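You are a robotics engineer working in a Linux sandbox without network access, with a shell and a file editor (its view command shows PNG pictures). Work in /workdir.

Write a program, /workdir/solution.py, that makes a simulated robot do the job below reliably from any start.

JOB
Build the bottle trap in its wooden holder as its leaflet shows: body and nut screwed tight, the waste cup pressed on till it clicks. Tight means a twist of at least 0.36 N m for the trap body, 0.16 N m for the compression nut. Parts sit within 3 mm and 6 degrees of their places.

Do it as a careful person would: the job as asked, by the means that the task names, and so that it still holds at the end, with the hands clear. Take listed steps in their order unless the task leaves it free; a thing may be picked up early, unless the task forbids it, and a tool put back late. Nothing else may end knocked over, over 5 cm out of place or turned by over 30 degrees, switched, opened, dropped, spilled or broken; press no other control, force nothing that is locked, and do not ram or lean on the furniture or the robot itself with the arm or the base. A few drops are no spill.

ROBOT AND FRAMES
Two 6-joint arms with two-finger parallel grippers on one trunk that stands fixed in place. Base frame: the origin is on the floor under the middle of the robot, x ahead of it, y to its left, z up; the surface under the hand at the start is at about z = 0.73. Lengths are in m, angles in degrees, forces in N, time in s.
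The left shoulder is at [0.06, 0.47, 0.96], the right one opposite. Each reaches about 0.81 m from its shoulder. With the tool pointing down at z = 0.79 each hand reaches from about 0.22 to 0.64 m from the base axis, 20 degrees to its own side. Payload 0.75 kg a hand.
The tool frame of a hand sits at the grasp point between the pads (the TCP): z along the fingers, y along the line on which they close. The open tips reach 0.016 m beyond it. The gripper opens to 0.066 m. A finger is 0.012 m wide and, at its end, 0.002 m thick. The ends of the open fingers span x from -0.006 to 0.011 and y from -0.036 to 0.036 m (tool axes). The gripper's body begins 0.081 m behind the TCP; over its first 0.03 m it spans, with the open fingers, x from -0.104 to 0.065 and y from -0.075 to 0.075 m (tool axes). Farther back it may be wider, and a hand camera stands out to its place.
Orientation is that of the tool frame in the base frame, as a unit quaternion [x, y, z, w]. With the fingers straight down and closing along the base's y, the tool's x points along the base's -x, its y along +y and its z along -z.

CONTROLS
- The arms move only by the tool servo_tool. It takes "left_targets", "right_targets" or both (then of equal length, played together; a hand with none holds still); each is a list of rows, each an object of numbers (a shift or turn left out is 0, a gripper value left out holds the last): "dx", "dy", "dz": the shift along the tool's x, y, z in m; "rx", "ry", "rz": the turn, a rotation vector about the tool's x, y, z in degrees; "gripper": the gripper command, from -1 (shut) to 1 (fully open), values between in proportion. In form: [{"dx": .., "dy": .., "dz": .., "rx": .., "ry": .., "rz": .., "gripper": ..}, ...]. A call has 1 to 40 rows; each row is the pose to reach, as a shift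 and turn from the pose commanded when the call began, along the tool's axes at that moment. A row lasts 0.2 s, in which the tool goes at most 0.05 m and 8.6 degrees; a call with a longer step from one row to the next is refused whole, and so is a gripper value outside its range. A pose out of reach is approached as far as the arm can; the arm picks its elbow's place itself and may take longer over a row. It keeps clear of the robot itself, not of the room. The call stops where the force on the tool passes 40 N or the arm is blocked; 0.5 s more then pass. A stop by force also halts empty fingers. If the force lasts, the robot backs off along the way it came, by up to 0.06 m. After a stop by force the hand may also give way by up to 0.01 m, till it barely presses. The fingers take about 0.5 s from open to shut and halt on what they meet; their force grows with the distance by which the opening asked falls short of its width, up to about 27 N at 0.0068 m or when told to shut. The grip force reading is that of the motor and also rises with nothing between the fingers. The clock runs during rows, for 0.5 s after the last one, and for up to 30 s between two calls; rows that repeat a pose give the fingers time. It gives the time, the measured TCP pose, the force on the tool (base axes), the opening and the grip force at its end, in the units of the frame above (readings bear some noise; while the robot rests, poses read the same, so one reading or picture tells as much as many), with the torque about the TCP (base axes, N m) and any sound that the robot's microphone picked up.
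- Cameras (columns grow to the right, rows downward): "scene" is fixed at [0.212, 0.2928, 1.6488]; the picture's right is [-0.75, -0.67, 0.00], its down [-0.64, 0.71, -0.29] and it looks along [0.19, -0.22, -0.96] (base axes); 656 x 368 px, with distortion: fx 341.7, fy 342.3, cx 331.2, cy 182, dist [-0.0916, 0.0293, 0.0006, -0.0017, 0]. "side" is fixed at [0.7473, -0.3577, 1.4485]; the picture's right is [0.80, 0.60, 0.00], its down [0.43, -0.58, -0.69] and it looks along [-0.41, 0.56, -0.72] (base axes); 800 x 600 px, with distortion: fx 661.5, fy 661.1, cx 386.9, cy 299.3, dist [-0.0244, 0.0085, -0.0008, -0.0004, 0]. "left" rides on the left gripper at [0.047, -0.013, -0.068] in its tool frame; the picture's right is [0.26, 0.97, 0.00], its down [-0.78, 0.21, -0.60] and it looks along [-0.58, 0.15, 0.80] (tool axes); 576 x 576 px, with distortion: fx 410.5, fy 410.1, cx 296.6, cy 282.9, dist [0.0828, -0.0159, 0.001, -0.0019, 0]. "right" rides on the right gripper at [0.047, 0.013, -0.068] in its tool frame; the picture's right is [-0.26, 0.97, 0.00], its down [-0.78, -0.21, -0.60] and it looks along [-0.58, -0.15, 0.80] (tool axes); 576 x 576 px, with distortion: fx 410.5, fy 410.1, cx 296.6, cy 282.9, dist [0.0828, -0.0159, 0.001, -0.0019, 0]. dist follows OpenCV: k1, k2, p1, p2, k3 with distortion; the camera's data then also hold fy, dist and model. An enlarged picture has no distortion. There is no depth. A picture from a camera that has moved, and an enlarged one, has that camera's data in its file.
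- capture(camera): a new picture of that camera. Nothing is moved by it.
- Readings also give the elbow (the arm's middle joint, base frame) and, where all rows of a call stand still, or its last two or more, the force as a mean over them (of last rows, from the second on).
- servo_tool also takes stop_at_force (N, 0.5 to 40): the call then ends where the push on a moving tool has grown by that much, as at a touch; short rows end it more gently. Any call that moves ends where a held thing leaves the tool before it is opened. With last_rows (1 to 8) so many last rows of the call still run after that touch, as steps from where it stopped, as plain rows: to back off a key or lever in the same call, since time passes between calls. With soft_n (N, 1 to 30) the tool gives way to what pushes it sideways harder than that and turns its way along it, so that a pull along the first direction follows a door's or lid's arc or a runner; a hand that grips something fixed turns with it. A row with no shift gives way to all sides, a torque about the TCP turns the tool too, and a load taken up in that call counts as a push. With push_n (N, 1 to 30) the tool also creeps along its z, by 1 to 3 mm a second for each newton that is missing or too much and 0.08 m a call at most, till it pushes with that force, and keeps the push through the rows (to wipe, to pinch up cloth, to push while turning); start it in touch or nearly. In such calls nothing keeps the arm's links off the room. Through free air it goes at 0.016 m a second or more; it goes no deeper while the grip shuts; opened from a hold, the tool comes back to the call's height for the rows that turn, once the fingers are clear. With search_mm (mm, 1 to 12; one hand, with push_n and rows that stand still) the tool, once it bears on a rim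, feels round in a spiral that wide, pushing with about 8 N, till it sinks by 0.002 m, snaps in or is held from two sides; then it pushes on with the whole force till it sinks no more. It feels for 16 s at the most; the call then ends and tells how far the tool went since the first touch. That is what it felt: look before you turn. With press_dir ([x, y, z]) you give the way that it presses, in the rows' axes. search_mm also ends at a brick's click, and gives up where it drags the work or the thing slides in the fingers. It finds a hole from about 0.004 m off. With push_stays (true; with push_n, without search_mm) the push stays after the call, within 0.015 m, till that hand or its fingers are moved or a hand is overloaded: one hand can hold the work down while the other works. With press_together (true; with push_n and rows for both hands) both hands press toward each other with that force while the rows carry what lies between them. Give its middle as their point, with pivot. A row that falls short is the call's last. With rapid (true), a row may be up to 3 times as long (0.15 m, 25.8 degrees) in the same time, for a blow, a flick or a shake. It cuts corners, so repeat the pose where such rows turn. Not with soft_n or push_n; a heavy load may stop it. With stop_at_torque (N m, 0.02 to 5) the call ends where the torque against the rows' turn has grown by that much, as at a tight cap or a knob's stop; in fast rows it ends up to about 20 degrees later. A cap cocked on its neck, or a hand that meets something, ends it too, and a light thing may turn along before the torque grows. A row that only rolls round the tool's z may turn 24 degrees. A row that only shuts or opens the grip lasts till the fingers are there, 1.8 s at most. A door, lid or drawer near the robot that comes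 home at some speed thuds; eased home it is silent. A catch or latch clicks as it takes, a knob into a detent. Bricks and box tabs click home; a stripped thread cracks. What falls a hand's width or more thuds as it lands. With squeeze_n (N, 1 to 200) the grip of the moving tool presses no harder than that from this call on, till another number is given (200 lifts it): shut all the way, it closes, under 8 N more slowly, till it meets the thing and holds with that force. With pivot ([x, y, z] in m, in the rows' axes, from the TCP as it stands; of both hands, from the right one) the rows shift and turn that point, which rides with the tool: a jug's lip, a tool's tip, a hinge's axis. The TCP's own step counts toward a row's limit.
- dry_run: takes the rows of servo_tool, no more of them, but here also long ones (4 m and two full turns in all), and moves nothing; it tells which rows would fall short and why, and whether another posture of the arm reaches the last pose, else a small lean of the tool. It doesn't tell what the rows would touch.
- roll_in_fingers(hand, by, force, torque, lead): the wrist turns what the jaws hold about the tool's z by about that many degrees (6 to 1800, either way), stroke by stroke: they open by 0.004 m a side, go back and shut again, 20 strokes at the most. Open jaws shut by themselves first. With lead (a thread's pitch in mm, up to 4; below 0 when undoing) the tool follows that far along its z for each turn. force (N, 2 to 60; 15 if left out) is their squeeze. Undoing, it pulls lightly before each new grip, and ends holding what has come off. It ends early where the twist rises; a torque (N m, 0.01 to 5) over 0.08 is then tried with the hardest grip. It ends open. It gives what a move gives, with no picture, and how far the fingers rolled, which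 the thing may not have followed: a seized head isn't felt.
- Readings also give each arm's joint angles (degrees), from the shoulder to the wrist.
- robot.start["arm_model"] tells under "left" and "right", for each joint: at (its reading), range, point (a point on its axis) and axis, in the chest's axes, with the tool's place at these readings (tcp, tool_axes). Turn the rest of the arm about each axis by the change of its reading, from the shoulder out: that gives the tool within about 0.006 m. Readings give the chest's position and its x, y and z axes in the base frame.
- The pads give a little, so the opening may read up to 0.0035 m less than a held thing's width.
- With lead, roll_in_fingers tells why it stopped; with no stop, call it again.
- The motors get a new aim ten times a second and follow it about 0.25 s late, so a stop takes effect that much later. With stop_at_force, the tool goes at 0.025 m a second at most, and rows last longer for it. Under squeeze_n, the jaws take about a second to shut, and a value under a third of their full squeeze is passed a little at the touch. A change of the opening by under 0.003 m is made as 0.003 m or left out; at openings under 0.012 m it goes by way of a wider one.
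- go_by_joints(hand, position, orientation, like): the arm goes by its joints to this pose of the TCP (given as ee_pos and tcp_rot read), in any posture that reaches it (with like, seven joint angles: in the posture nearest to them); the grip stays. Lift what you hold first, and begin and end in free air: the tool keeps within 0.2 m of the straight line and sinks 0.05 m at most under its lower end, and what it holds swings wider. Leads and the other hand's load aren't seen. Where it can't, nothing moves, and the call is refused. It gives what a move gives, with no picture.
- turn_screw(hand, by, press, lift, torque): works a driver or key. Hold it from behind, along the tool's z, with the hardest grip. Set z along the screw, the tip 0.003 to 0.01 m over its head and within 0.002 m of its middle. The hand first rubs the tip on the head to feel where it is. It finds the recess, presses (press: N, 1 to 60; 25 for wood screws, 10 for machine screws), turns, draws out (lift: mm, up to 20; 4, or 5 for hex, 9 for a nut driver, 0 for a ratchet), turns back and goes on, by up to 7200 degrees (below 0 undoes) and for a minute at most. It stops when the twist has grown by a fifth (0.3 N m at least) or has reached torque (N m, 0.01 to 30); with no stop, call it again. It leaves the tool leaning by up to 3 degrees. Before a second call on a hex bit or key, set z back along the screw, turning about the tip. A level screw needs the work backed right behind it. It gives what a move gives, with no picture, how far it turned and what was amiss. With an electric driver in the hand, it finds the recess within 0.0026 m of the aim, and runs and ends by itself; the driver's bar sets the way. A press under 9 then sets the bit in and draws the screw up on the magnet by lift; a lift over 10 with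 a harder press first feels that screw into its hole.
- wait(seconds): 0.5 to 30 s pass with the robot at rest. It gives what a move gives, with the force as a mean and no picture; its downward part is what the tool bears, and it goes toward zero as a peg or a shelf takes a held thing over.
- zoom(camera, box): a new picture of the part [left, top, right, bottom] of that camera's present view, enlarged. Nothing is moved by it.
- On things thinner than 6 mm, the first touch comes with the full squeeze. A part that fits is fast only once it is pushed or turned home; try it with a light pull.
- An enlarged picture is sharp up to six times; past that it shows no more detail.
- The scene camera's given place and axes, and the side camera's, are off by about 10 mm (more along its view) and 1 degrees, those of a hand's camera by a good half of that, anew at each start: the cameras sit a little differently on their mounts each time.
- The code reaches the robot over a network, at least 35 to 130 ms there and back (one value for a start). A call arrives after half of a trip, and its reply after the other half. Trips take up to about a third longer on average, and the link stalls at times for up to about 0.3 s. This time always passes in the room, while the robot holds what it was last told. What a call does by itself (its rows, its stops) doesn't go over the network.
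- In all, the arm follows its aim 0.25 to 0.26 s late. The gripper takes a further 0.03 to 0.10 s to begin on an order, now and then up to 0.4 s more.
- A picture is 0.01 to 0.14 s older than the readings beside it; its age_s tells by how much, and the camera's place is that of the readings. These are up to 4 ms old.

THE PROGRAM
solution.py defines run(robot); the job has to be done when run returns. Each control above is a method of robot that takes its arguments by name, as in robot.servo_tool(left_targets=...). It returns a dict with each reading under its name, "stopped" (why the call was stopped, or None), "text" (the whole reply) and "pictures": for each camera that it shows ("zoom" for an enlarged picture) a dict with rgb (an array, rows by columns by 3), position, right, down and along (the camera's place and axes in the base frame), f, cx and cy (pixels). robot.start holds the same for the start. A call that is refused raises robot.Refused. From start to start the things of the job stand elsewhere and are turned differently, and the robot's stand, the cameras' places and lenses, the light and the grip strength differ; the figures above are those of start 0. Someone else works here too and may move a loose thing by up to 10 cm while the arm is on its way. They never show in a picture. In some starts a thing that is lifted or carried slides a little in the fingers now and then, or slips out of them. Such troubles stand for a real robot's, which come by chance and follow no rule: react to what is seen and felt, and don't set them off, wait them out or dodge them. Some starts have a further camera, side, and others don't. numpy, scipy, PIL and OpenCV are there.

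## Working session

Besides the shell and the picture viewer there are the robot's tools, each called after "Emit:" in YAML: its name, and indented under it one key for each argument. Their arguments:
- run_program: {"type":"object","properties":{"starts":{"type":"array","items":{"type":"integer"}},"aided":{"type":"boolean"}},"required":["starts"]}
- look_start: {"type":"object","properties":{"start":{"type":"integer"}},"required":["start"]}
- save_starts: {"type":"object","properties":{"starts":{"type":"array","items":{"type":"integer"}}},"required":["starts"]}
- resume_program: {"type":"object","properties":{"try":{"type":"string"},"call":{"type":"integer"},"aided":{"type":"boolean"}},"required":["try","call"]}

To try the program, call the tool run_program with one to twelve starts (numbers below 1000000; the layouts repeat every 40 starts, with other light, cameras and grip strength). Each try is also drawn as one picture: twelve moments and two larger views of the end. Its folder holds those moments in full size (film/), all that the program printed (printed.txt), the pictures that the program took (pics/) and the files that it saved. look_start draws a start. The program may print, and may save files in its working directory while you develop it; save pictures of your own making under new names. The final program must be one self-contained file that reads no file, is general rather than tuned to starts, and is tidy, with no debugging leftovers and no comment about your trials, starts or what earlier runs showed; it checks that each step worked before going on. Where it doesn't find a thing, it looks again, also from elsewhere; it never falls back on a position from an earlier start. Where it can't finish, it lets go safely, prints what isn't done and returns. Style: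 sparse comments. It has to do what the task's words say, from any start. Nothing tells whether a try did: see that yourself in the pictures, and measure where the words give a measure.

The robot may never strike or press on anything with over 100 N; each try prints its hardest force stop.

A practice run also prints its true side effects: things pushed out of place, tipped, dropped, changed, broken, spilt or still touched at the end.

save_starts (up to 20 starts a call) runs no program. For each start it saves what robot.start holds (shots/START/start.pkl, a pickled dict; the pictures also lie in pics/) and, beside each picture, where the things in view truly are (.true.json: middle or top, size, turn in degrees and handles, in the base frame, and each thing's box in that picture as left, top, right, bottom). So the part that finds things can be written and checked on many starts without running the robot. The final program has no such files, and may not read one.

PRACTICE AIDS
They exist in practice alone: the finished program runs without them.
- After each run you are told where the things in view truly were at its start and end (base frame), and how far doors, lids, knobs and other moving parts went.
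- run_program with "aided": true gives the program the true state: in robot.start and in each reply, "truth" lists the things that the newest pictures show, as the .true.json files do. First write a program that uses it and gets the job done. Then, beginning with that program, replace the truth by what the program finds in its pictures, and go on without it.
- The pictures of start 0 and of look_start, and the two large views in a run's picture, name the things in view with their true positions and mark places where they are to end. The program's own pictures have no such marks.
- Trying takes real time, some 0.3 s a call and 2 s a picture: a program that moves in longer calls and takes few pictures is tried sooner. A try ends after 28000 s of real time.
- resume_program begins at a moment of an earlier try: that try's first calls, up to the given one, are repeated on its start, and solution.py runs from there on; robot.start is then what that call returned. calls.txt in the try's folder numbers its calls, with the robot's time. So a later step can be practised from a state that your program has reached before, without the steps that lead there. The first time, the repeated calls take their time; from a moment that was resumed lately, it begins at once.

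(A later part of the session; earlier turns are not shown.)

```bash
cd /workdir && cat src/p6_job.py
```

```text
from p5_plan import *


# ---------------------------------------------------------------- handling

def spread_of(place, lean):
    return [place * MM] * 3 + [lean * DEG] * 2 + [1e-4]


def levelled(name, T):
    """Sets a part upright about its top if it leans too little for that to be measured well."""
    top = CORNERS[name][:, 2].max() * UP
    return T if lean_of(T) > 4 * DEG else shift(*apply(T, top)) @ spin(2, heading(T[:3, 0])) @ shift(*-top)


def cocked(name, T):
    """Guesses for a part that hangs aslant on a rim, given its level pose there."""
    rim = 0.8 * CORNERS[name][:, 1].max()
    return [T @ turn @ shift(rim) @ spin(1, -angle * DEG) @ shift(-rim - 1.5 * MM) @ inv(turn)
            for angle in (12, 27) for turn in TURNS[::4]]


def lying_anyhow(name, middle, offsets=(0,)):
    """Guesses for a part in any attitude at a point, or off it to the side toward which it leans."""
    return [shift(*middle + offset * unit(T[:3, 2] * [1, 1, 0]) - apply(T, MIDDLE[name])) @ T
            for offset in offsets for poses in attitudes(name) for T in poses]


class Handler(Planner):
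    """Looks at parts, picks them up and puts them down."""

    def __init__(self, robot):
        super().__init__(robot)
        self.moved = []
        self.berths = {hand: hand.joints_for(shift(0.2, 0.66 * hand.sign, 1.05) @ pointing(55 * DEG * hand.sign, 0, 0))
                       for hand in self.hands}

    def go(self, hand, goal, grip=None):
        if goal is not self.berths[hand]:
            self.park(but=hand)
        hand.trim = np.zeros(6)
        hand.follow(self.route(hand, goal, max(hand.width, grip or 0)), grip)

    def parked(self, hand):
        return np.abs(hand.q - self.berths[hand]).max() < 5 * DEG

    def park(self, but=None):
        for hand, berth in self.berths.items():
            if hand is not but and not self.parked(hand):
                self.go(hand, berth)
                hand.sync()

    def scout(self):
        """Looks for the holder with the hands' cameras, from high over the table."""
        for hand in self.hands:
            axes = pointing(-90 * DEG * hand.sign, 25 * DEG, np.pi)
            hand.swing(hand.joints_for(shift(0.44, 0.06 * hand.sign, 1.0) @ axes))
            view = hand.look()
            hand.swing(self.berths[hand])
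            if (T := find_holder([view], 0.45, 0.06)) is not None:
                return T
        raise Trouble('the holder is nowhere to be seen')

    def calibrate(self, hand):
        """Learns an arm's errors from views of the holder in many postures."""
        holder, shape, spread = self.things['holder'], SHAPES['holder'], [0.01] * 3 + [0.04] * 3
        middle, shots = apply(holder, 16 * MM * UP), []
        choice = self.vantages(hand, middle, (0.24, 0.3), (0, 53), 25, 80 * MM)
        q = choice[np.abs(choice - hand.q).sum(1).argmin()]
        tried = []
        while len(shots) < 9:
            if len(tried) > 15:
                raise Trouble('the %s camera does not find the holder' % hand.side)
            with suppress(Trouble):
                self.go(hand, q)
                hand.relax()
                view = hand.look(screens=self.around('holder', holder))
                rough = search(copy(view), shape, holder, spread, 0.02 if shots else 0.06)  # frees its edge maps
                found = fit(view, shape, rough.pose, spread)
                if found.score > 0.6:
                    shots.append((hand.q, view))
                    hand.sight(hand.q, view, found, holder)
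                    hand.calibrate(loose=True)
            tried.append(q)
            if len(shots) > 2:
                choice = self.vantages(hand, middle, (0.16, 0.26), (0, 53), 65, 45 * MM)
            q = choice[np.min([norm((choice - old) * [2, 2, 1.5, 1, 1.5, 0.6], axis=1) for old in tried], 0).argmax()]
        hand.sightings = []
        for q, view in shots:
            expected = view.camera @ inv(hand.tool_at(q) @ hand.camera) @ holder
            hand.sight(q, view, fit(view, shape, expected, spread, (5, 3)), holder)
        hand.find_mount([view for _, view in shots])
        hand.calibrate()

    def around(self, name, T):
        return [(SHAPES[other], place) for other, place in self.things.items()
                if other not in (name, 'leaflet') and norm(place[:3, 3] - T[:3, 3]) < 0.16]

    def see(self, hand, name, starts, spread, span, screens=None, turn=6, least=0.46):
        """Fits a part in a new picture of a hand's camera, from the first of some guesses that matches well."""
        middles = np.array([apply(T, MIDDLE[name]) for T in starts])
        view = hand.look(middles.mean(0), RADIUS[name] + span + norm(np.ptp(middles, axis=0)) / 2,
                         self.around(name, starts[0]) if screens is None else screens)
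        T, worth = identify(view, name, starts, spread, span, turn)
        if worth < least:
            raise Trouble('the %s is not where it was' % name)
        return T, view

    def check_load(self, hand):
        """Measures how a part sits in the fingers."""
        name, place = hand.load
        hand.relax()
        pivots = [PADS @ spin(1, angle * DEG) @ inv(PADS) for angle in (0, 8, -8, 18, -18, 30, -30)]
        T, view = self.see(hand, name, [hand.tool @ pivot @ place for pivot in pivots], spread_of(2, 3), 5 * MM, [])
        hand.load = name, inv(hand.tool) @ T
        return view

    def spot(self, hand, name, span):
        """Finds a resting part from close by; a loose one that is gone is forgotten."""
        T, stacked = self.things[name], self.stacked(name)
        spread = np.maximum(loose_spread(T, 2 * MM), [0, 0, 0, 0.02, 0.02, 0])
        spread[5] = 1e-4
        starts = [T] if stacked else [shift(z=z * span) @ T for z in (0, 0.6, -0.6)]
        if not stacked:
            del self.things[name]
        self.things[name] = levelled(name, self.see(hand, name, starts, spread, span)[0])
        return self.things[name]

    def watch(self, point, distances, slants, clear, across=None):
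        """Brings a camera to one place after another from which it sees a point, and yields its hand.

        across: a direction that it should see from aside and a little from the front."""
        used = []
        for hand in 2 * sorted(self.hands, key=lambda hand: norm(hand.tool[:3, 3] - point)):
            choice = self.vantages(hand, point, distances, slants, 45, clear)
            eyes = (hand.tool_at(choice) @ hand.camera)[:, :3, 3]
            fresh = np.all([norm(eyes - eye, axis=1) > 0.07 for eye in used + [point]], 0)
            if fresh.any():
                cost = norm((choice - hand.q) * [2, 2, 2, 1, 1, 0.5], axis=1)
                if across is not None:
                    cost += 20 * np.maximum(np.abs(unit(eyes - point) @ across - 0.3) - 0.25, 0)
                k = np.where(fresh, cost, np.inf).argmin()
                used.append(eyes[k])
                self.go(hand, choice[k], OPEN)
                hand.relax()
                yield hand

    def examine(self, name, starts, spread, span, least=0.46):
        """Measures a part from aside, from other sides if need be; one that isn't there is forgotten."""
        T = self.things[name] = starts[0]
        if self.stacked(name) and name not in SEALS:
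            least += 0.08  # the stack's own edges could pass for the part's
        for hand in islice(self.watch(apply(T, MIDDLE[name]), np.array([0.125, 0.165]) + 2.5 * span,
                                      (28, 53) if self.stacked(name) else (38, 55), 17 * MM + span,
                                      T[:3, 0] if name == 'body' else None), 3):
            with suppress(Trouble):
                self.things[name] = levelled(name, self.see(hand, name, starts, spread, span, turn=42, least=least)[0])
                return
        del self.things[name]
        raise Trouble('the %s is not where it should be' % name)

    def inspect(self, name):
        """Measures where a part is on the stack."""
        seat, T = SEATS[name], self.things[name]
        level = [shift(*self.seat(name, z)[:3, 3]) @ spin(2, heading(T[:3, 0]))
                 for z in np.linspace(seat.home, seat.mouth, int(seat.mouth - seat.home) // 4 + 2)]
        self.examine(name, [T] + level + cocked(name, level[-1]), spread_of(2, 4), 3 * MM)

    def make_out(self, name, starts):
        """Whether a lost part turns out to be near one of many guesses."""
        with suppress(Trouble):
            self.examine(name, starts, spread_of(4, 8), 20 * MM, 0.58)
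            return True
        self.things.pop(name, None)
        return False

    def follow_up(self, name, views, least):
        """Looks closely at the places where some views may show a lost part, till it is found."""
        return any(self.make_out(name, [T] + lying_anyhow(name, apply(T, MIDDLE[name])))
                   for T in list(islice(self.leads(views, name, least), 3)))

    def seek_on_stack(self, name):
        """Whether a lost part turns out to be on its seat, or to lie anyhow on top of the stack."""
        if SEATS[name].on not in self.fixed:
            return False
        self.things[name] = self.seat(name, SEATS[name].rest)
        with suppress(Trouble):
            self.inspect(name)
            return True
        top = apply(self.seat(name, SEATS[name].mouth - 10), MIDDLE[name] * UP)
        return self.make_out(name, lying_anyhow(name, top, (0, 20 * MM, 40 * MM)))

    def sweep(self, name):
        """Whether the hands' cameras find a lost part anywhere on the table."""
        for aside, x in product((0, 0.17, -0.17, 0.34, -0.34), (0.36, 0.58)):
            with suppress(Trouble):
                point = np.array([x, self.things['holder'][1, 3] + aside, TABLE])
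                for hand in islice(self.watch(point, (0.3, 0.36), (0, 35), 70 * MM), 1):
                    if self.follow_up(name, [hand.look(screens=self.screens())], 0.42):
                        return True
        return False

    def seek(self, name):
        """Looks for a lost part from afar, then from close by; after a failed grasp the stack comes last."""
        self.park()
        first, second = (self.sweep, self.seek_on_stack) if self.failures else (self.seek_on_stack, self.sweep)
        return self.follow_up(name, self.scene(self.overview(0.46)), 0.36) or first(name) or second(name)

    def locate(self, name):
        """Brings the places of the loose things up to date."""
        self.park()
        self.survey()
        for part in PARTS:
            if part not in self.things:
                self.seek(part)
        if name not in self.things:
            raise Trouble('the %s is nowhere to be seen' % name)

    def take(self, name, hand, hold, grasp):
        """Closes the fingers on a part where it rests."""
        self.failures.append(self.things[name] @ grasp)  # until it has worked
        self.go(hand, hand.joints_for(backed(self.things[name] @ grasp)), OPEN)
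        for distance, span in ((15 * MM, 12 * MM), (10 * MM, 3 * MM)):
            hand.relax()
            T = self.spot(hand, name, span) @ grasp
            hand.line(backed(T, distance), grip=hold.opening)
        hand.settle(backed(T, 10 * MM), within=1.2 * MM)
        hand.line(backed(T, 3 * MM), 4 * MM)
        T = shift(z=-MM * (name in SEALS)) @ T
        hand.lower(shift(z=0.8 * MM) @ T)
        hand.settle(T, within=1.3 * MM, slack=2 * MM, tries=3)
        hand.lower(shift(z=MM) @ T, patience=1)
        hand.grip(0)
        if abs(hand.width - hold.width + 1.2 * MM) > min(4 * MM, hold.width / 2):
            raise Trouble('the fingers missed the %s' % name)
        self.failures.pop()

    def pick(self, name, hand, hold, grasp):
        self.take(name, hand, hold, grasp)
        way = self.things[name][:3, 2] if self.stacked(name) and lean_of(self.things[name]) < 40 * DEG else UP
        hand.load = name, inv(hand.tool) @ self.things.pop(name)
        hand.line(shift(*BACK * way) @ hand.tool, 8 * MM)
        self.check_load(hand)

    def release(self, hand):
        if hand.load:
            self.things[hand.load[0]], hand.load = hand.tool @ hand.load[1], None
        hand.grip(min(hand.width + 14 * MM, OPEN))
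        hand.line(backed(hand.tool), 8 * MM)

    def set_down(self, hand):
        name, place = hand.load
        if name != 'body':
            across = place[1 if abs(place[1, 2]) < 0.7 else 0, :3]
            place = place @ spin(2, heading(across) - np.pi / 2)
        T = self.station(hand, name, inv(place), min(hand.width + 14 * MM, OPEN)) @ inv(place)
        self.go(hand, hand.joints_for(shift(z=25 * MM) @ T))
        hand.line(shift(z=6 * MM) @ T, 6 * MM)
        hand.lower(T)
        self.release(hand)
        if not self.usual(name):
            del self.things[name]

    def movable(self):
        """The loose parts that haven't yet been moved aside twice."""
        return [part for part in PARTS if part in self.things and part not in self.fixed and self.moved.count(part) < 2]

    def move_aside(self, name):
        """Sets a part down in a better place, or else one that stands close to it."""
        def distance(part):
            return norm(apply(self.things[part], MIDDLE[part]) - apply(self.things[name], MIDDLE[name]))

        near = [part for part in self.movable() if part != name and distance(part) < 0.13]
        for part in [name] + sorted(near, key=distance):
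            self.moved.append(part)
            cost, hand, hold, grasp = self.any_grasp(part)
            if cost < np.inf:
                self.pick(part, hand, hold, grasp)
                return self.set_down(hand)
        del self.things[name]
        raise Trouble('no hand can take the %s' % name)

    def let_go(self):
        """Frees the hands after a step that failed."""
        for hand in self.hands:
            if hand.load:
                hand.grip(0)
                if hand.width < 1.2 * MM:
                    hand.load = None
                else:
                    with suppress(Trouble):
                        hand.line(shift(z=20 * MM) @ hand.tool, 8 * MM)
                        self.check_load(hand)
                    self.set_down(hand)
            elif not self.parked(hand):
                with suppress(Trouble):
                    self.release(hand)


# --------------------------------------------------------------------- job

class Builder(Handler):
    """Builds the trap part by part."""

    def prepare(self):
        for hand, berth in self.berths.items():
            hand.swing(berth)
        pictures = self.overview(0.46)
        T = find_holder(self.scene(pictures), 0.55)
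        if T is None and (T := find_holder(self.scene(pictures), 0.25, near=self.scout())) is None:
            raise Trouble('the scene camera does not show the holder')
        self.anchor(T)
        self.take_in(self.scene(pictures), LOOSE)
        for hand in self.hands:
            self.calibrate(hand)

    def carry(self, name):
        """Takes a part from where it rests and sets it on the stack."""
        for relay in range(5):
            crowding = [part for part in self.movable() if part != name and self.in_the_way(part)]
            if name == 'bowl' and not crowding and not self.stacked(name):
                self.examine(name, [self.things[name]], spread_of(4, 2), 12 * MM)  # its hexagon shows only from aside
            cost, hand, hold, grasp = self.direct_grasp(name)
            if cost < 14 + 10 * relay and not crowding:
                self.pick(name, hand, hold, grasp)
                self.insert(hand)
                self.release(hand)
                return self.inspect(name)
            self.move_aside((crowding or [name])[0])
            self.locate(name)
        raise Trouble('no hand can bring the %s to its seat' % name)

    def insert(self, hand):
        name, place = hand.load
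        seat = SEATS[name]
        turns = TURNS[::6] if name == 'bowl' else TURNS
        cost = self.seat_costs(hand, name, turns @ inv(place))
        cost[1:] += OUTLET_AMISS * (name == 'body')
        if cost.min() == np.inf:
            raise Trouble('the %s sits badly in the fingers' % name)

        def tool(height):
            T = self.seat(name, height) @ turn @ inv(hand.load[1])
            return T, apply(hand.load[1], 21 * MM * UP * (name == 'nut'))

        turn = turns[cost.argmin()]
        self.go(hand, hand.joints_for(tool(seat.mouth + 25)[0]))
        for angle in (0, 4, -4, 0, 8, -8) if name == 'bowl' else (0, 0, 0, 0):
            turn = turns[cost.argmin()] @ spin(2, angle * DEG)
            self.check_load(hand)
            hand.line(tool(seat.mouth + 7)[0], 6 * MM)
            hand.settle(*tool(seat.mouth + 6))
            if (self.hover if name in SEALS else self.feel_in)(hand, tool, seat):
                return
            hand.line(tool(seat.mouth + 15)[0], 6 * MM)
        raise Trouble('the %s does not go in' % name)

    def feel_in(self, hand, tool, seat):
        if hand.lower(*tool(seat.mouth - 4), patience=9, feel=0.6 * MM) > 1.5 * MM:
            return False
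        hand.lower(*tool(min(seat.rest + 5, seat.mouth - 4)), step=5 * MM, patience=6, feel=0.6 * MM)
        return hand.lower(*tool(seat.rest + 0.5)) < 2.5 * MM

    def hover(self, hand, tool, seat):
        """Centres a seal just over its neck, by pictures that show both, so that it can drop on."""
        for attempt in range(7):
            view = self.check_load(hand)
            neck = self.things[seat.on]
            view.screens += [(SHAPES[hand.load[0]], hand.tool @ hand.load[1])] + self.around(seat.on, neck)
            neck, worth = identify(view, seat.on, [neck], spread_of(0.8, 0.3), 3 * MM, 0)
            if worth > 0.46:
                self.things[seat.on] = levelled(seat.on, neck)
            miss, leeway = hand.miss(*tool(seat.mouth + 2.2)) / MM, 1 + 0.13 * attempt
            if abs(miss[2]) < leeway and norm(miss[:2]) < 0.55 * leeway:
                return True
            hand.settle(*tool(seat.mouth + 2.2), within=0.45 * MM, slack=MM, tries=4)
        return False

    def seating(self, name):
        """A part's height on the thing under it and its distance from the axis (mm), and its tilt (degrees)."""
        T = inv(self.things[SEATS[name].on]) @ self.things[name]
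        return T[2, 3] / MM, norm(apply(T, MIDDLE[name] * UP)[:2]) / MM, lean_of(T) / DEG

    def started(self, name):
        """Whether a part has entered its seat."""
        seat, (height, aside, tilt) = SEATS[name], self.seating(name)
        if name in SEALS:
            highest = height + SHAPES[name][0].outline[0, 0] / MM * np.sin(tilt * DEG)
            return aside < 4 if highest < seat.mouth - 1.5 else aside < 2 and tilt < 11
        return height < seat.rest + 3.5 and aside < 5 and tilt < 8

    def home(self, name):
        height, aside, tilt = self.seating(name)
        return abs(height - SEATS[name].home) < 2.3 and aside < 4 and tilt < (13 if name in SEALS else 5)

    def screw(self, name, hold, travel, free, step, torque, allowed=True):
        """Turns a part clockwise, stroke by stroke, till it resists with a torque. Returns the torque reached."""
        hand, grasp, angle = self.stroke(name, hold, min(27, round(travel / (10 * DEG))), allowed)
        self.take(name, hand, hold, grasp)
        T, centre = self.things[name] @ grasp, self.things[name][:3, 3]
        while True:
            gone, reached = hand.wind(shift(z=-0.5 * MM) @ T, centre, angle, free, step, torque)
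            self.things[name], travel, free = screwed(self.things[name], centre, gone), travel - gone, free - gone
            if reached > torque or travel < 25 * DEG:
                self.release(hand)
                return reached
            hand.grip(hold.opening)
            T = shift(z=-LEAD * gone / (2 * np.pi)) @ T
            hand.follow(hand.joints_for(screwed(T, centre, np.r_[np.arange(gone, 0, -7 * DEG), 0])))
            hand.settle(T, within=MM, tries=4)
            hand.grip(0)

    def tighten(self, name):
        """Runs a part down its thread, then draws it up in small steps, the body by its wide barrel."""
        first, last, aim, enough = (NECK, BARREL, 0.58, 0.48) if name == 'body' else (KNURL, KNURL, 0.38, 0.3)
        free = min((self.seating(name)[0] - SEATS[name].home - 0.8) * MM / LEAD * 360, 820) * DEG
        reached = self.screw(name, first, 1100 * DEG, free, 4 * DEG, 0.25)
        self.inspect(name)
        if reached < 0.25 or not self.home(name):
            raise Trouble('the %s does not run down its thread' % name)
        beside_outlet = np.abs(last.poses[..., 0, 1]) < 0.4
        if self.screw(name, last, 30 * DEG, 0, 2.5 * DEG, aim, beside_outlet | (name == 'nut')) < enough:
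            raise Trouble('the %s is not tight' % name)

    def reach_onto(self, name, hold, askew=0, but=()):
        """Sets the fingertips just over a part of the stack. askew: a cost for each way to turn them."""
        T = shift(*apply(self.things[name], hold.height * UP) - hold.height * UP)
        awkward = askew + (hold.pitches[:, None] / (20 * DEG)) ** 2
        cost, hand, _, grasp = self.best_grasp(name, T, hold, [awkward] * 2, but)
        if cost == np.inf:
            raise Trouble('no hand reaches the %s' % name)
        T = T @ grasp
        self.go(hand, hand.joints_for(shift(z=25 * MM) @ T), hold.width)
        hand.line(shift(z=5 * MM) @ T, 6 * MM)
        hand.settle(shift(z=4 * MM) @ T)
        return hand, T

    def slide_down(self, name):
        """Pushes a seal down its neck with a fingertip on either side, one of them where it is highest."""
        seat, hold = SEATS[name], STRADDLES[name]
        askew = 40 * np.abs(hold.poses[..., :2, 0] @ self.things[name][:2, 2])
        hand, T = self.reach_onto(seat.on, hold, askew, [name])
        depth = hold.height - (seat.home + 2) * MM - CORNERS[name][:, 2].max()
        if hand.lower(shift(z=-6 * MM) @ T, patience=6, feel=0.8 * MM) < 2 * MM:
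            hand.lower(shift(z=-depth) @ T, step=4 * MM)
        hand.grip(hand.width + 6 * MM)
        hand.line(shift(z=25 * MM) @ T, 8 * MM)

    def clicked(self):
        return any(word in hand.sounds for hand in self.hands for word in ('snap', 'click'))

    def press_home(self, name):
        """Presses on the hub of the cup, harder and harder, till it clicks."""
        if self.clicked():
            return
        hand, T = self.reach_onto(name, POKE)
        hand.lower(shift(z=-12 * MM) @ T, step=5 * MM)
        hand.lower(shift(z=-20 * MM) @ T, patience=2)
        for force in range(3, 30, 2):
            if hand.bear_down(T, force) > 33 or self.clicked():
                break
        hand.relax()
        hand.line(shift(z=25 * MM) @ T, 8 * MM)
        if not self.clicked():
            raise Trouble('the %s has not clicked' % name)

    def fit_part(self, name):
        if self.stacked(name):
            self.inspect(name)
        else:
            self.locate(name)
        if not self.started(name):
            self.carry(name)
            if not self.started(name):
                raise Trouble('the %s has missed its seat' % name)
        finish = {'body': self.tighten, 'nut': self.tighten, 'cup': self.press_home}.get(name)
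        if finish or (name in SEALS and not self.home(name)):
            (finish or self.slide_down)(name)
            self.inspect(name)
        if not self.home(name):
            raise Trouble('the %s is not home' % name)
        self.fixed.append(name)
        self.failures = []
        for hand in self.hands:
            hand.sounds = ''

    def persist(self, tries, step, *args):
        """Tries a step till it works, freeing the hands after each failure."""
        for attempt in range(tries):
            try:
                if attempt:
                    self.let_go()
                step(*args)
                return True
            except Exception as trouble:
                print('%s: %s' % (type(trouble).__name__, trouble))
        return False


def run(robot):
    job = Builder(robot)
    if job.persist(3, job.prepare) and all(job.persist(14, job.fit_part, name) for name in PARTS):
        print('The trap is built.')
    else:
        print('Not fitted:', ', '.join(name for name in PARTS if name not in job.fixed))
    job.persist(2, job.let_go)
    job.persist(2, job.park)
```

```bash
cd /workdir && cat src/p4_survey.py && cat t68.py && ls runs/089_start62/pics | grep -i zoom | awk -F_ '{print $1}' | uniq | tr '\n' ' ' | head -c 3000
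```

```text
from p3_hand import *


# ------------------------------------------------------------------ survey

CORNER, EXTENT = np.array([0.86, 0.5]), np.array([0.7, 1.0])
PARTS = ('bowl', 'bowl seal', 'body', 'tube', 'tube seal', 'nut', 'cup', 'strainer')
SEALS = ('bowl seal', 'tube seal')
SUPPORTS = ('holder', 'seal rest', 'tube stand')
LOOSE = [name for name in SHAPES if name not in ('holder', 'leaflet')]


def resting(name, lean=0, roll=0):
    """The pose of a thing that touches the table with its axis leaning, its middle over the origin."""
    T = spin(1, lean * DEG) @ spin(2, roll * DEG) @ shift(*-MIDDLE[name])
    return shift(z=-apply(T, CORNERS[name])[:, 2].min()) @ T


def around_axis(T, period, step):
    return [spin(2, angle * DEG) @ T for angle in np.arange(-period / 2, period / 2, step)] or [T]


# The usual ways in which a thing rests on the table, each with the turn after which it looks the same.
RESTS = {name: [(resting(name), 0)] for name in SHAPES}
RESTS.update({name: [(resting(name), period)] for name, period in zip(SUPPORTS, (180, 180, 90))})
RESTS['body'] = [(resting('body', lean, roll), 360) for lean, roll in ((0, 0), (90, 77), (90, -77))]
RESTS['tube'].append((resting('tube', 86.5), 360))


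def attitudes(name):
    """For each lean of its axis, the poses in which a part that has fallen may lie."""
    for lean in (0, 20, 45, 68, 86, 110, 131, 155, 180)[:5 if name in SEALS else None]:
        count = 24 if name == 'body' else round(24 * np.sin(lean * DEG))
        for roll in (77, -77) if name == 'body' and lean % 180 else (0,):
            yield around_axis(resting(name, lean, roll), 360 * bool(count), 360 / max(count, 1))


# A circle (radius, height) on each thing, and how much lighter and how much redder than the table it is there.
PLAIN = (-0.55, -0.11)
WHITE, GREY, BLACK = ((0.3, 2), PLAIN), ((-0.35, 0.45), PLAIN), ((-2, -0.1), PLAIN)
BLUE, WOOD = ((-1.5, 1), (-2, -0.45)), ((0, 0.6), (-0.05, 0.4))
SKINS = {'bowl': (22.5, 60, WHITE), 'bowl seal': (27.3, 2, BLACK), 'body': (20, 45, WHITE), 'tube': (14.3, 104, GREY),
         'tube seal': (18.4, 3, BLUE), 'nut': (21, 24, WHITE), 'cup': (28, 39, ((-0.3, 2), PLAIN)),
         'strainer': (3, 28.8, ((-0.8, 2), PLAIN)), 'tank cap': (8, 18, BLACK), 'drip dish': (34, 16, BLUE),
         'bristle head': (20, 28, WOOD), 'tube stand': (24, 10, WOOD)}


def from_above(views, cell):
    """Joins views from one point into one that looks straight down."""
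    def lens(view):
        return np.array([[view.f, 0, view.centre[0]], [0, view.f, view.centre[1]], [0, 0, 1]]) @ view.camera[:3, :3].T

    eye, (rows, columns) = views[0].eye, (EXTENT / cell).astype(int)
    cy, cx = (CORNER - eye[:2]) / cell
    plan = dict(position=eye, right=[0, -1, 0], down=[-1, 0, 0], along=[0, 0, -1], f=(eye[2] - TABLE) / cell,
                cx=cx, cy=cy)
    flat, canvas = View(dict(plan, rgb=np.zeros((1, 1, 3), np.uint8))), np.zeros((rows, columns, 4), np.uint8)
    for view in views:
        rgb = cv2.GaussianBlur(view.rgb, (0, 0), max(0.1, 0.4 * (view.f / flat.f - 1)))
        tile = cv2.warpPerspective(np.dstack([rgb, view.valid]), lens(flat) @ inv(lens(view)), (columns, rows))
        np.copyto(canvas, tile, where=tile[..., 3:] > 0)
    return View(dict(plan, rgb=canvas[..., :3].copy(), valid=canvas[..., 3].copy()), screens=views[0].screens)


def ballot(view, shape, T, cell):
    """For each place of a thing on the table, the share of its level edges that a view from above shows."""
    eye = apply(inv(T), UP)
    P, D = (np.vstack(column) for column in zip(*(solid.edges(eye, 6 * MM) for solid in shape)))
    keep = np.abs(D @ T[2, :3]) < 0.5
    for solid in shape:
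        keep &= ~solid.blocks(P, eye)
    P, D = apply(shift(*CORNER, TABLE) @ T, P[keep]), D[keep] @ T[:3, :3].T * [1, 1, 0]
    size, votes = tuple((EXTENT[::-1] / cell).astype(int)), 0
    for k, (x, y), z in zip(view.directions(P, D), view.pixels(P), P[:, 2]):
        scale = cell * view.f / (view.eye[2] - z)
        votes += cv2.warpAffine(view.ridges[k], np.array([[scale, 0, x], [0, scale, y]]), size,
                                flags=cv2.WARP_INVERSE_MAP | cv2.INTER_NEAREST)
    return votes / len(P)


def loose_spread(T, rise=4 * MM):
    """How unsure the pose of a resting thing is, in its own axes."""
    upward = np.abs(T[2, :3]) > 0.7
    return np.r_[np.where(upward, rise, 6 * MM), np.where(upward, 0.15, 0.004 if upward[2] else 0.08)]


def colour_votes(view, name, T):
    """At how many of the points where a thing's colour should show it does, and at how many it doesn't."""
    (radius, z, ranges), a = SKINS[name], np.arange(24) * np.pi / 12
    P = apply(T, np.c_[radius * np.cos(a), radius * np.sin(a), 0 * a + z] * MM)
    x, y = view.pixels(P[view.shows(P) & view.open_to(P, view.screens)]).round().astype(int).T
    tones, (low, high) = (view.tones[y, x] - view.backdrop)[:, :2], np.transpose(ranges)
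    right = ((low < tones) & (tones < high)).all(1)
    return right.sum(), (~right).sum()


def merit(view, name, found):
    """How well a match agrees with a view from above, in its edges and in its colour."""
    right, wrong = colour_votes(view, name, found.pose) if name in SKINS else (1, 0)
    return found.score * min(1, found.share / 0.7) * (1 if right > wrong else 0.65)


def turned(view, name, T, most):
    """Turns a pose about its axis till the bowl's hexagon or the body's outlet matches, if the view shows that well."""
    def worth(found):
        return found.score * min(1, found.count / 30)

    if len(SHAPES[name]) == 1:
        return T
    view, spread = copy(view), [0.2 * MM] * 3 + [1e-3, 1e-3, 0.1]
    view.screens = view.screens + [(SHAPES[name][:1], T)]
    angles = np.arange(-30, 30, 6) if name == 'bowl' else np.arange(-most, most + 1, 6)
    found = max((fit(view, SHAPES[name][1:], T @ turn, spread, (7, 4, 3)) for turn in spin(2, angles * DEG)), key=worth)
    return T @ spin(2, heading((inv(T) @ found.pose)[:3, 0])) if worth(found) > 0.45 else T


def identify(view, name, starts, spread, span, turn):
    """The best match of a part in a close view, up to a span and a turn (degrees) from some guesses, and its worth."""
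    def worth(found, view):
        right, wrong = colour_votes(view, name, found.pose) if name in SEALS else (24, 0)
        above_table = apply(found.pose, CORNERS[name])[:, 2].min() > TABLE - 9 * MM
        knob_up = name == 'strainer' and lean_of(found.pose) < 60 * DEG  # the rim alone would fit the empty cup
        score = min(found.score, found.top_score + 0.05) if knob_up else found.score
        return score * min(1, found.share / 0.25) * (above_table and right > 4 + 2 * wrong)

    shape, rough = SHAPES[name], view.shrunk(norm(apply(starts[0], MIDDLE[name]) - view.eye) / (0.4 * MM))
    if len(starts) > 40:
        starts = sorted(starts, key=lambda T: -slide(rough, shape, T, span)[0].max())[:30]
    matches = sorted((search(rough, shape, T, spread, span, count=2) for T in starts),
                     key=lambda found: -worth(found, rough))
    matches = [fit(view, shape, fit(rough, shape, found.pose, spread, (6, 3)).pose, spread, (6, 4, 3))
               for found in matches[:4]]
    found = max(matches, key=lambda found: worth(found, view))
    found = fit(view, shape, turned(view, name, found.pose, turn), spread, (4, 3))
    return found.pose, worth(found, view)


def candidates(coarse, fine, name, families=None, rise=6 * MM, cell=2.5 * MM):
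    """Matches of a thing anywhere on the table, in some families of poses or else in its usual ones."""
    for poses in families or [around_axis(rest, period, 10) for rest, period in RESTS[name]]:
        votes = np.array([ballot(coarse, SHAPES[name], T, cell) for T in poses])
        for x, y in peaks(votes.max(0), 4 if len(poses) > 1 else 10, 6):
            low = np.maximum([y - 4, x - 4], 0)
            near = votes[:, low[0]:y + 5, low[1]:x + 5]
            for k in np.argsort(-near.max((1, 2)))[:1 + len(poses) // 12]:
                cells = low + np.unravel_index(near[k].argmax(), near[k].shape)
                T = shift(*CORNER - cell * cells, TABLE) @ poses[k]
                yield fit(fine, SHAPES[name], T, loose_spread(T, rise), (8, 4, 3))


def find_holder(views, least, tilt=0.012, near=None):
    """The holder's pose in some views from one point, if it matches well enough; near: about where it is."""
    def worth(found):
        return merit(fine, 'holder', found) * (near is None or norm((found.pose - near)[:2, 3]) < 80 * MM)

    fine, coarse = from_above(views, 0.6 * MM), from_above(views, 1.3 * MM)
    found = max(candidates(coarse, fine, 'holder', rise=30 * MM), key=worth)
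    found = fit(fine, SHAPES['holder'], found.pose, [0.03] * 3 + [tilt, tilt, 0.05], (6, 4, 3))
    return found.pose if worth(found) > least else None


def find_leaflet(view):
    """The foot of the leaflet is a long straight step from dark wood to pale card."""
    cell, tones = (view.eye[2] - TABLE) / view.f, view.tones[..., 0] - view.tones[..., 1]
    pale = np.clip((tones - view.backdrop[0] + view.backdrop[1]) / 0.5, 0, 1) * view.valid
    before = cv2.dilate(np.maximum(pale, 1.0 - view.valid), np.ones((12, 1)), anchor=(0, 0))
    foot, half = np.roll(pale, 1, 0) - np.roll(before, -1, 0), int(0.21 / cell)
    best = 0.3, None
    for yaw in np.arange(-15, 15.1, 0.5) * DEG:
        line, across = np.zeros((101, 2 * half + 1), np.float32), np.arange(-half, half + 1)
        line[np.round(50 - across * np.tan(yaw)).astype(int), half + across] = 1 / len(across)
        _, strength, _, (x, y) = cv2.minMaxLoc(cv2.filter2D(foot, -1, line, borderType=cv2.BORDER_CONSTANT))
        if strength > best[0]:
            best = strength, shift(*CORNER - cell * np.array([y, x]), TABLE) @ spin(2, yaw)
    return best[1]


class World:
    """Where the things are. Its frame is the scene camera's, set right by the holder; the arms are fitted to it."""

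    def __init__(self, robot):
        self.robot, self.things, self.fixed = robot, {}, ['holder']
        self.lens = robot.start['pictures']['scene']
        self.camera = View(self.lens).given

    def stacked(self, name):
        """Whether a part is on the holder or on what has been built there."""
        return (name in PARTS and name in self.things
                and norm((apply(self.things[name], MIDDLE[name]) - self.things['holder'][:3, 3])[:2]) < 35 * MM)

    def screens(self):
        return [(SHAPES[name], self.things[name]) for name in PARTS if self.stacked(name)]

    def usual(self, name):
        """Whether a thing is known to rest on the table in one of its usual ways."""
        return (name in self.things and not self.stacked(name)
                and any(abs(lean_of(self.things[name]) - lean_of(rest)) < 12 * DEG for rest, _ in RESTS[name]))

    def overview(self, width):
        """Enlarged pictures from the scene camera that together cover the table to either side of the holder."""
        view = View(self.lens, self.camera)
        middle = self.things.get('holder', np.eye(4))[1, 3]
        x, y = np.mgrid[0.2:0.76:0.02, -width:width + 0.01:0.02]
        u = np.clip(view.pixels(np.c_[x.ravel(), y.ravel() + middle, 0 * x.ravel() + TABLE]), 0, view.size)
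        box = view.size / np.clip((view.eye[2] - TABLE) / view.f / (0.6 * MM), 1, 6)
        columns, rows = (np.linspace(low, high - size, int((high - low) / size / 0.97) + 1)
                         for low, high, size in zip(u.min(0), u.max(0), box))
        return [self.robot.zoom(camera='scene', box=np.r_[a, b, [a, b] + box].tolist())['pictures']['zoom']
                for a in columns for b in rows if ((u > [a, b]) & (u < [a, b] + box)).all(1).sum() > 3]

    def scene(self, pictures):
        return [View(picture, self.camera, self.screens()) for picture in pictures]

    def anchor(self, T):
        """Stands the holder on the table, and corrects the scene camera by the pose T in which that shows it."""
        place = T[:3, 3] + self.camera[:3, 2] * (TABLE - T[2, 3]) / self.camera[2, 2]
        self.things = {'holder': shift(*place) @ spin(2, heading(T[:3, 0]))}
        self.camera = self.things['holder'] @ inv(T) @ self.camera

    def survey(self):
        self.take_in(self.scene(self.overview(0.36)), [name for name in LOOSE if name not in PARTS or self.usual(name)])

    def cover(self, mask, view, name, T):
        cv2.fillConvexPoly(mask, cv2.convexHull(view.pixels(apply(T, CORNERS[name])).astype(np.int32)), 1)

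    def take_in(self, views, names):
        """Places those of some loose things that the views show in a usual pose."""
        fine, coarse = from_above(views, 0.6 * MM), from_above(views, 1.3 * MM)
        if 'leaflet' not in self.things and (leaflet := find_leaflet(coarse)) is not None:
            self.things['leaflet'] = leaflet
        matches, seen, taken = [], {}, np.zeros_like(fine.valid)
        for name in names:
            T = self.things.get(name)
            found = [] if T is None else [fit(fine, SHAPES[name], T, loose_spread(T), (8, 4, 3))]
            if not found or merit(fine, name, found[0]) < (0.66 if name in PARTS else 0.54):
                found += candidates(coarse, fine, name)
            matches += [(merit(fine, name, match), name, match.pose) for match in found]
        for name in self.things.keys() - {'leaflet', *SUPPORTS, *names}:
            if not self.stacked(name):
                self.cover(taken, fine, name, self.things[name])
        for score, name, T in sorted(matches, key=lambda match: -match[0] - 0.3 * (match[1] in PARTS)):
            middle = apply(T, MIDDLE[name])
            x, y = np.clip(fine.pixels(middle), 0, fine.size - 1).astype(int)
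            barred = any(self.gap(middle[None], other) < 0 for other in ('leaflet', 'holder') if other in self.things)
            if score > 0.54 and name not in seen and not barred and (name in SUPPORTS or not taken[y, x]):
                seen[name] = T
                if name not in SUPPORTS:
                    self.cover(taken, fine, name, T)
        for name in sorted(seen, key=lambda name: name not in SUPPORTS):
            self.things[name] = self.grounded(name, seen[name], fine.eye)

    def leads(self, views, name, least):
        """Places, the likeliest first, where the views show what may be a part that lies anyhow."""
        fine, coarse = from_above(views, 0.6 * MM), from_above(views, 1.3 * MM)
        for view in fine, coarse:
            taken = np.zeros_like(view.valid)
            for other in self.things.keys() - set(SUPPORTS):
                self.cover(taken, view, other, self.things[other])
            view.valid[cv2.dilate(taken, np.ones((3, 3))) > 0] = 0
        matches = [(merit(fine, name, found), found.pose) for found in candidates(coarse, fine, name, attitudes(name))]
        places = []
        for score, T in sorted(matches, key=lambda match: -match[0]):
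            middle = apply(T, MIDDLE[name])
            if score > least and all(norm(middle - place) > 40 * MM for place in places):
                places.append(middle)
                yield self.grounded(name, T, fine.eye)

    def grounded(self, name, T, eye):
        """Moves a pose along the sight line until the thing rests on the table or on what lies under it."""
        sight = eye - apply(T, MIDDLE[name])
        T = shift(*sight / sight[2] * (TABLE - apply(T, CORNERS[name])[:, 2].min())) @ T
        under = [] if name in SUPPORTS else [other for other in SUPPORTS if other in self.things]
        for _ in range(50):
            foot = apply(shift(z=0.3 * MM) @ T, CORNERS[name] * [0.8, 0.8, 1])
            if all(self.gap(foot, other).min() > 0 for other in under):
                break
            T = shift(*sight / sight[2] * 0.5 * MM) @ T
        return T

    def gap(self, P, name):
        P = apply(inv(self.things[name]), P)
        return np.min([solid.gap(P) for solid in SHAPES[name][:3]], 0)
import sys,glob,json,re; sys.path[:0]=['dev','src']
from sees import *
import tr
run='089_start62'; name='tube seal'
def pic(f):
    d=json.load(open(f[:-4]+'.json')); d['rgb']=cv2.imread(f)[...,::-1].copy(); return d
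b=tr.load(f'runs/{run}/{sys.argv[1]}.pkl',None); c=int(sys.argv[1][7:])
start=json.load(open(f'runs/{run}/pics/000_scene.json'))
fs=[f for n in range(c+10,c+45) for f in glob.glob(f'runs/{run}/pics/%03d_zoom.png'%n)]
p=[x for x in map(pic,fs) if norm(np.array(x['position'])-start['position'])<.002]; print(len(p))
b.things.pop(name,None); t=time.time()
L=list(islice(b.leads(b.scene(p),name,0.36),4)); print('%.0fs'%(time.time()-t),[(apply(T,MIDDLE[name])*1e3).round().tolist()+[round(lean_of(T)/DEG)] for T in L], b.things['holder'][:3,3])
b.things[name]=L[0]; cost,hand,hold,grasp=b.any_grasp(name); print('direct',b.direct_grasp(name)[0],'any',cost,hand.side,hold.width,180-lean_of(L[0]@grasp)/DEG)
T=b.station(hand,name,grasp,0.02); print('station',T[:3,3],lean_of(T)/DEG)
pickle.dump(L[0],open('/tmp/edge.pkl','wb'))
006 007 008 009 010 011 012 013 014 097 098 099 1001 1002 1003 1004 1005 1006 1007 1008 1009 100 1010 1011 1012 1013 1014 1015 1018 101 1021 1025 102 1030 1035 1038 1043 1048 105 1061 1064 1070 1073 1088 1091 109 1102 1103 1104 1105 1106 1107 1108 1109 1110 1111 1112 1113 1114 1115 1116 1119 1122 1125 112 1131 1136 1139 1144 1149 1161 1164 1170 1174 1189 1192 1206 1207 1208 1209 1210 1211 1212 1213 1214 1215 1216 1217 1218 1219 1220 1223 1226 1229 1234 1240 1243 1248 124 1253 1265 1268 1274 1277 128 1292 1295 1310 1311 1312 1313 1314 1315 1316 1317 1318 1319 1320 1321 1322 1323 1324 1327 1330 1333 1338 1343 1346 1351 1356 1369 1372 1378 1381 1396 1399 1410 1411 1412 1413 1414 1415 1416 1417 1418 1419 1420 1421 1422 1423 1424 1427 1430 1433 1438 1444 1447 1452 1457 1469 1472 1478 147 1481 1496 1499 150 1514 1515 1516 1517 1518 1519 151 1520 1521 1522 1523 1524 1525 1526 1527 1528 152 1531 1534 1537 153 1542 1547 154 1550 1555 155 1560 1572 1575 1581 1585 159 1600 1603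 1617 1618 1619 1620 1621 1622 1623 1624 1625 1626 1627 1628 1629 162 1630 1631 1634 1637 1640 1645 1650 1653 1658 1664 1676 1679 1685 1688 1703 1706 1717 1718 1719 1720 1721 1722 1723 1724 1725 1726 1727 1728 1729 1730 1731 1734 1737 1740 1745 1750 1753 1759 175 1764 1776 1779 1785 1788 178 1803 1806 1820 1821 1822 1823 1824 1825 1826 1827 1828 1829 1830 1831 1832 1833 1834 1837 1840 1843 1848 1854 1857 1862 1867 1879 1882 1888 1891 1906 1909 1923 1924 1925 1926 1927 1928 1929 1930 1931 1932 1933 1934 1935 1936 1937 1940 1943 1946 1952 1957 1960 1965 196 1970 1982 1985 1991 1994 2009 200 2012 2023 2024 2025 2026 2027 2028 2029 2030 2031 2032 2033 2034 2035 2036 2037 203 2040 2043 2046 2052 2057 2060 2065 2070 2082 2085 2091 2094 2109 2112 2126 2127 2128 2129 2130 2131 2132 2133 2134 2135 2136 2137 2138 2139 2140 2143 2146 2149 2155 2160 2163 2168 2173 2185 2188 2194 2197 2212 2215 2229 2230 2231 2232 2233 2234 2235 2236 2237 2238 2239 2240 2241 2242 2243 2246 2249 2252 2257 2263 2266 2271 2276 2288 2291 2297 2300 2315 2318 2329 2330 2331 2332 2333 2334 2335 2336 2337 2338 2339 2340 2341 2342 2343 2346 2349 2352 2357 2362 2365 2371 2376 2388 2391 2397 2400 2415 2418 2432 2433 2434 2435 2436 2437 2438 2439 2440 2441 2442 2443 2444 2445 2446 2449 2452 2455 2460 2465 2468 2473 2478 2491 2494 2500 2503 2518 2521 2535 2536 2537 2538 2539 2540 2541 2542 2543 2544 2545 2546 2547 2548 2549 2552 2555 2558 2563 2568 2571 2576 2581 2593 2596 2602 2605 2621 2624 2635 2636 2637 2638 2639 2640 2641 2642 2643 2644 2645 2646 2647 2648 2649 2652 2655 2658 2663 2668 2671 2676 2681 2693 2696 2702 2705 2720 2723 2737 2738 2739 2740 2741 2742 2743 2744 2745 2746 2747 2748 2749 2750 2751 2754 2757 2760 2766 2771 2774 2779 2784 2796 2799 2805 2808 2823 2826 2840 2841 2842 2843 2844 2845 2846 2847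 2848 2849 2850 2851 2852 2853 2854 2857 2860 2863 2868 2873 2876 2881 2886 2899 2902 2908 2911 2926 2929 2940 2941 2942 2943 2944 2945 2946 2947 2948 2949 2950 2951 2952 2953 2954 2957 2960 2963 2968 2973 2976 2981
```

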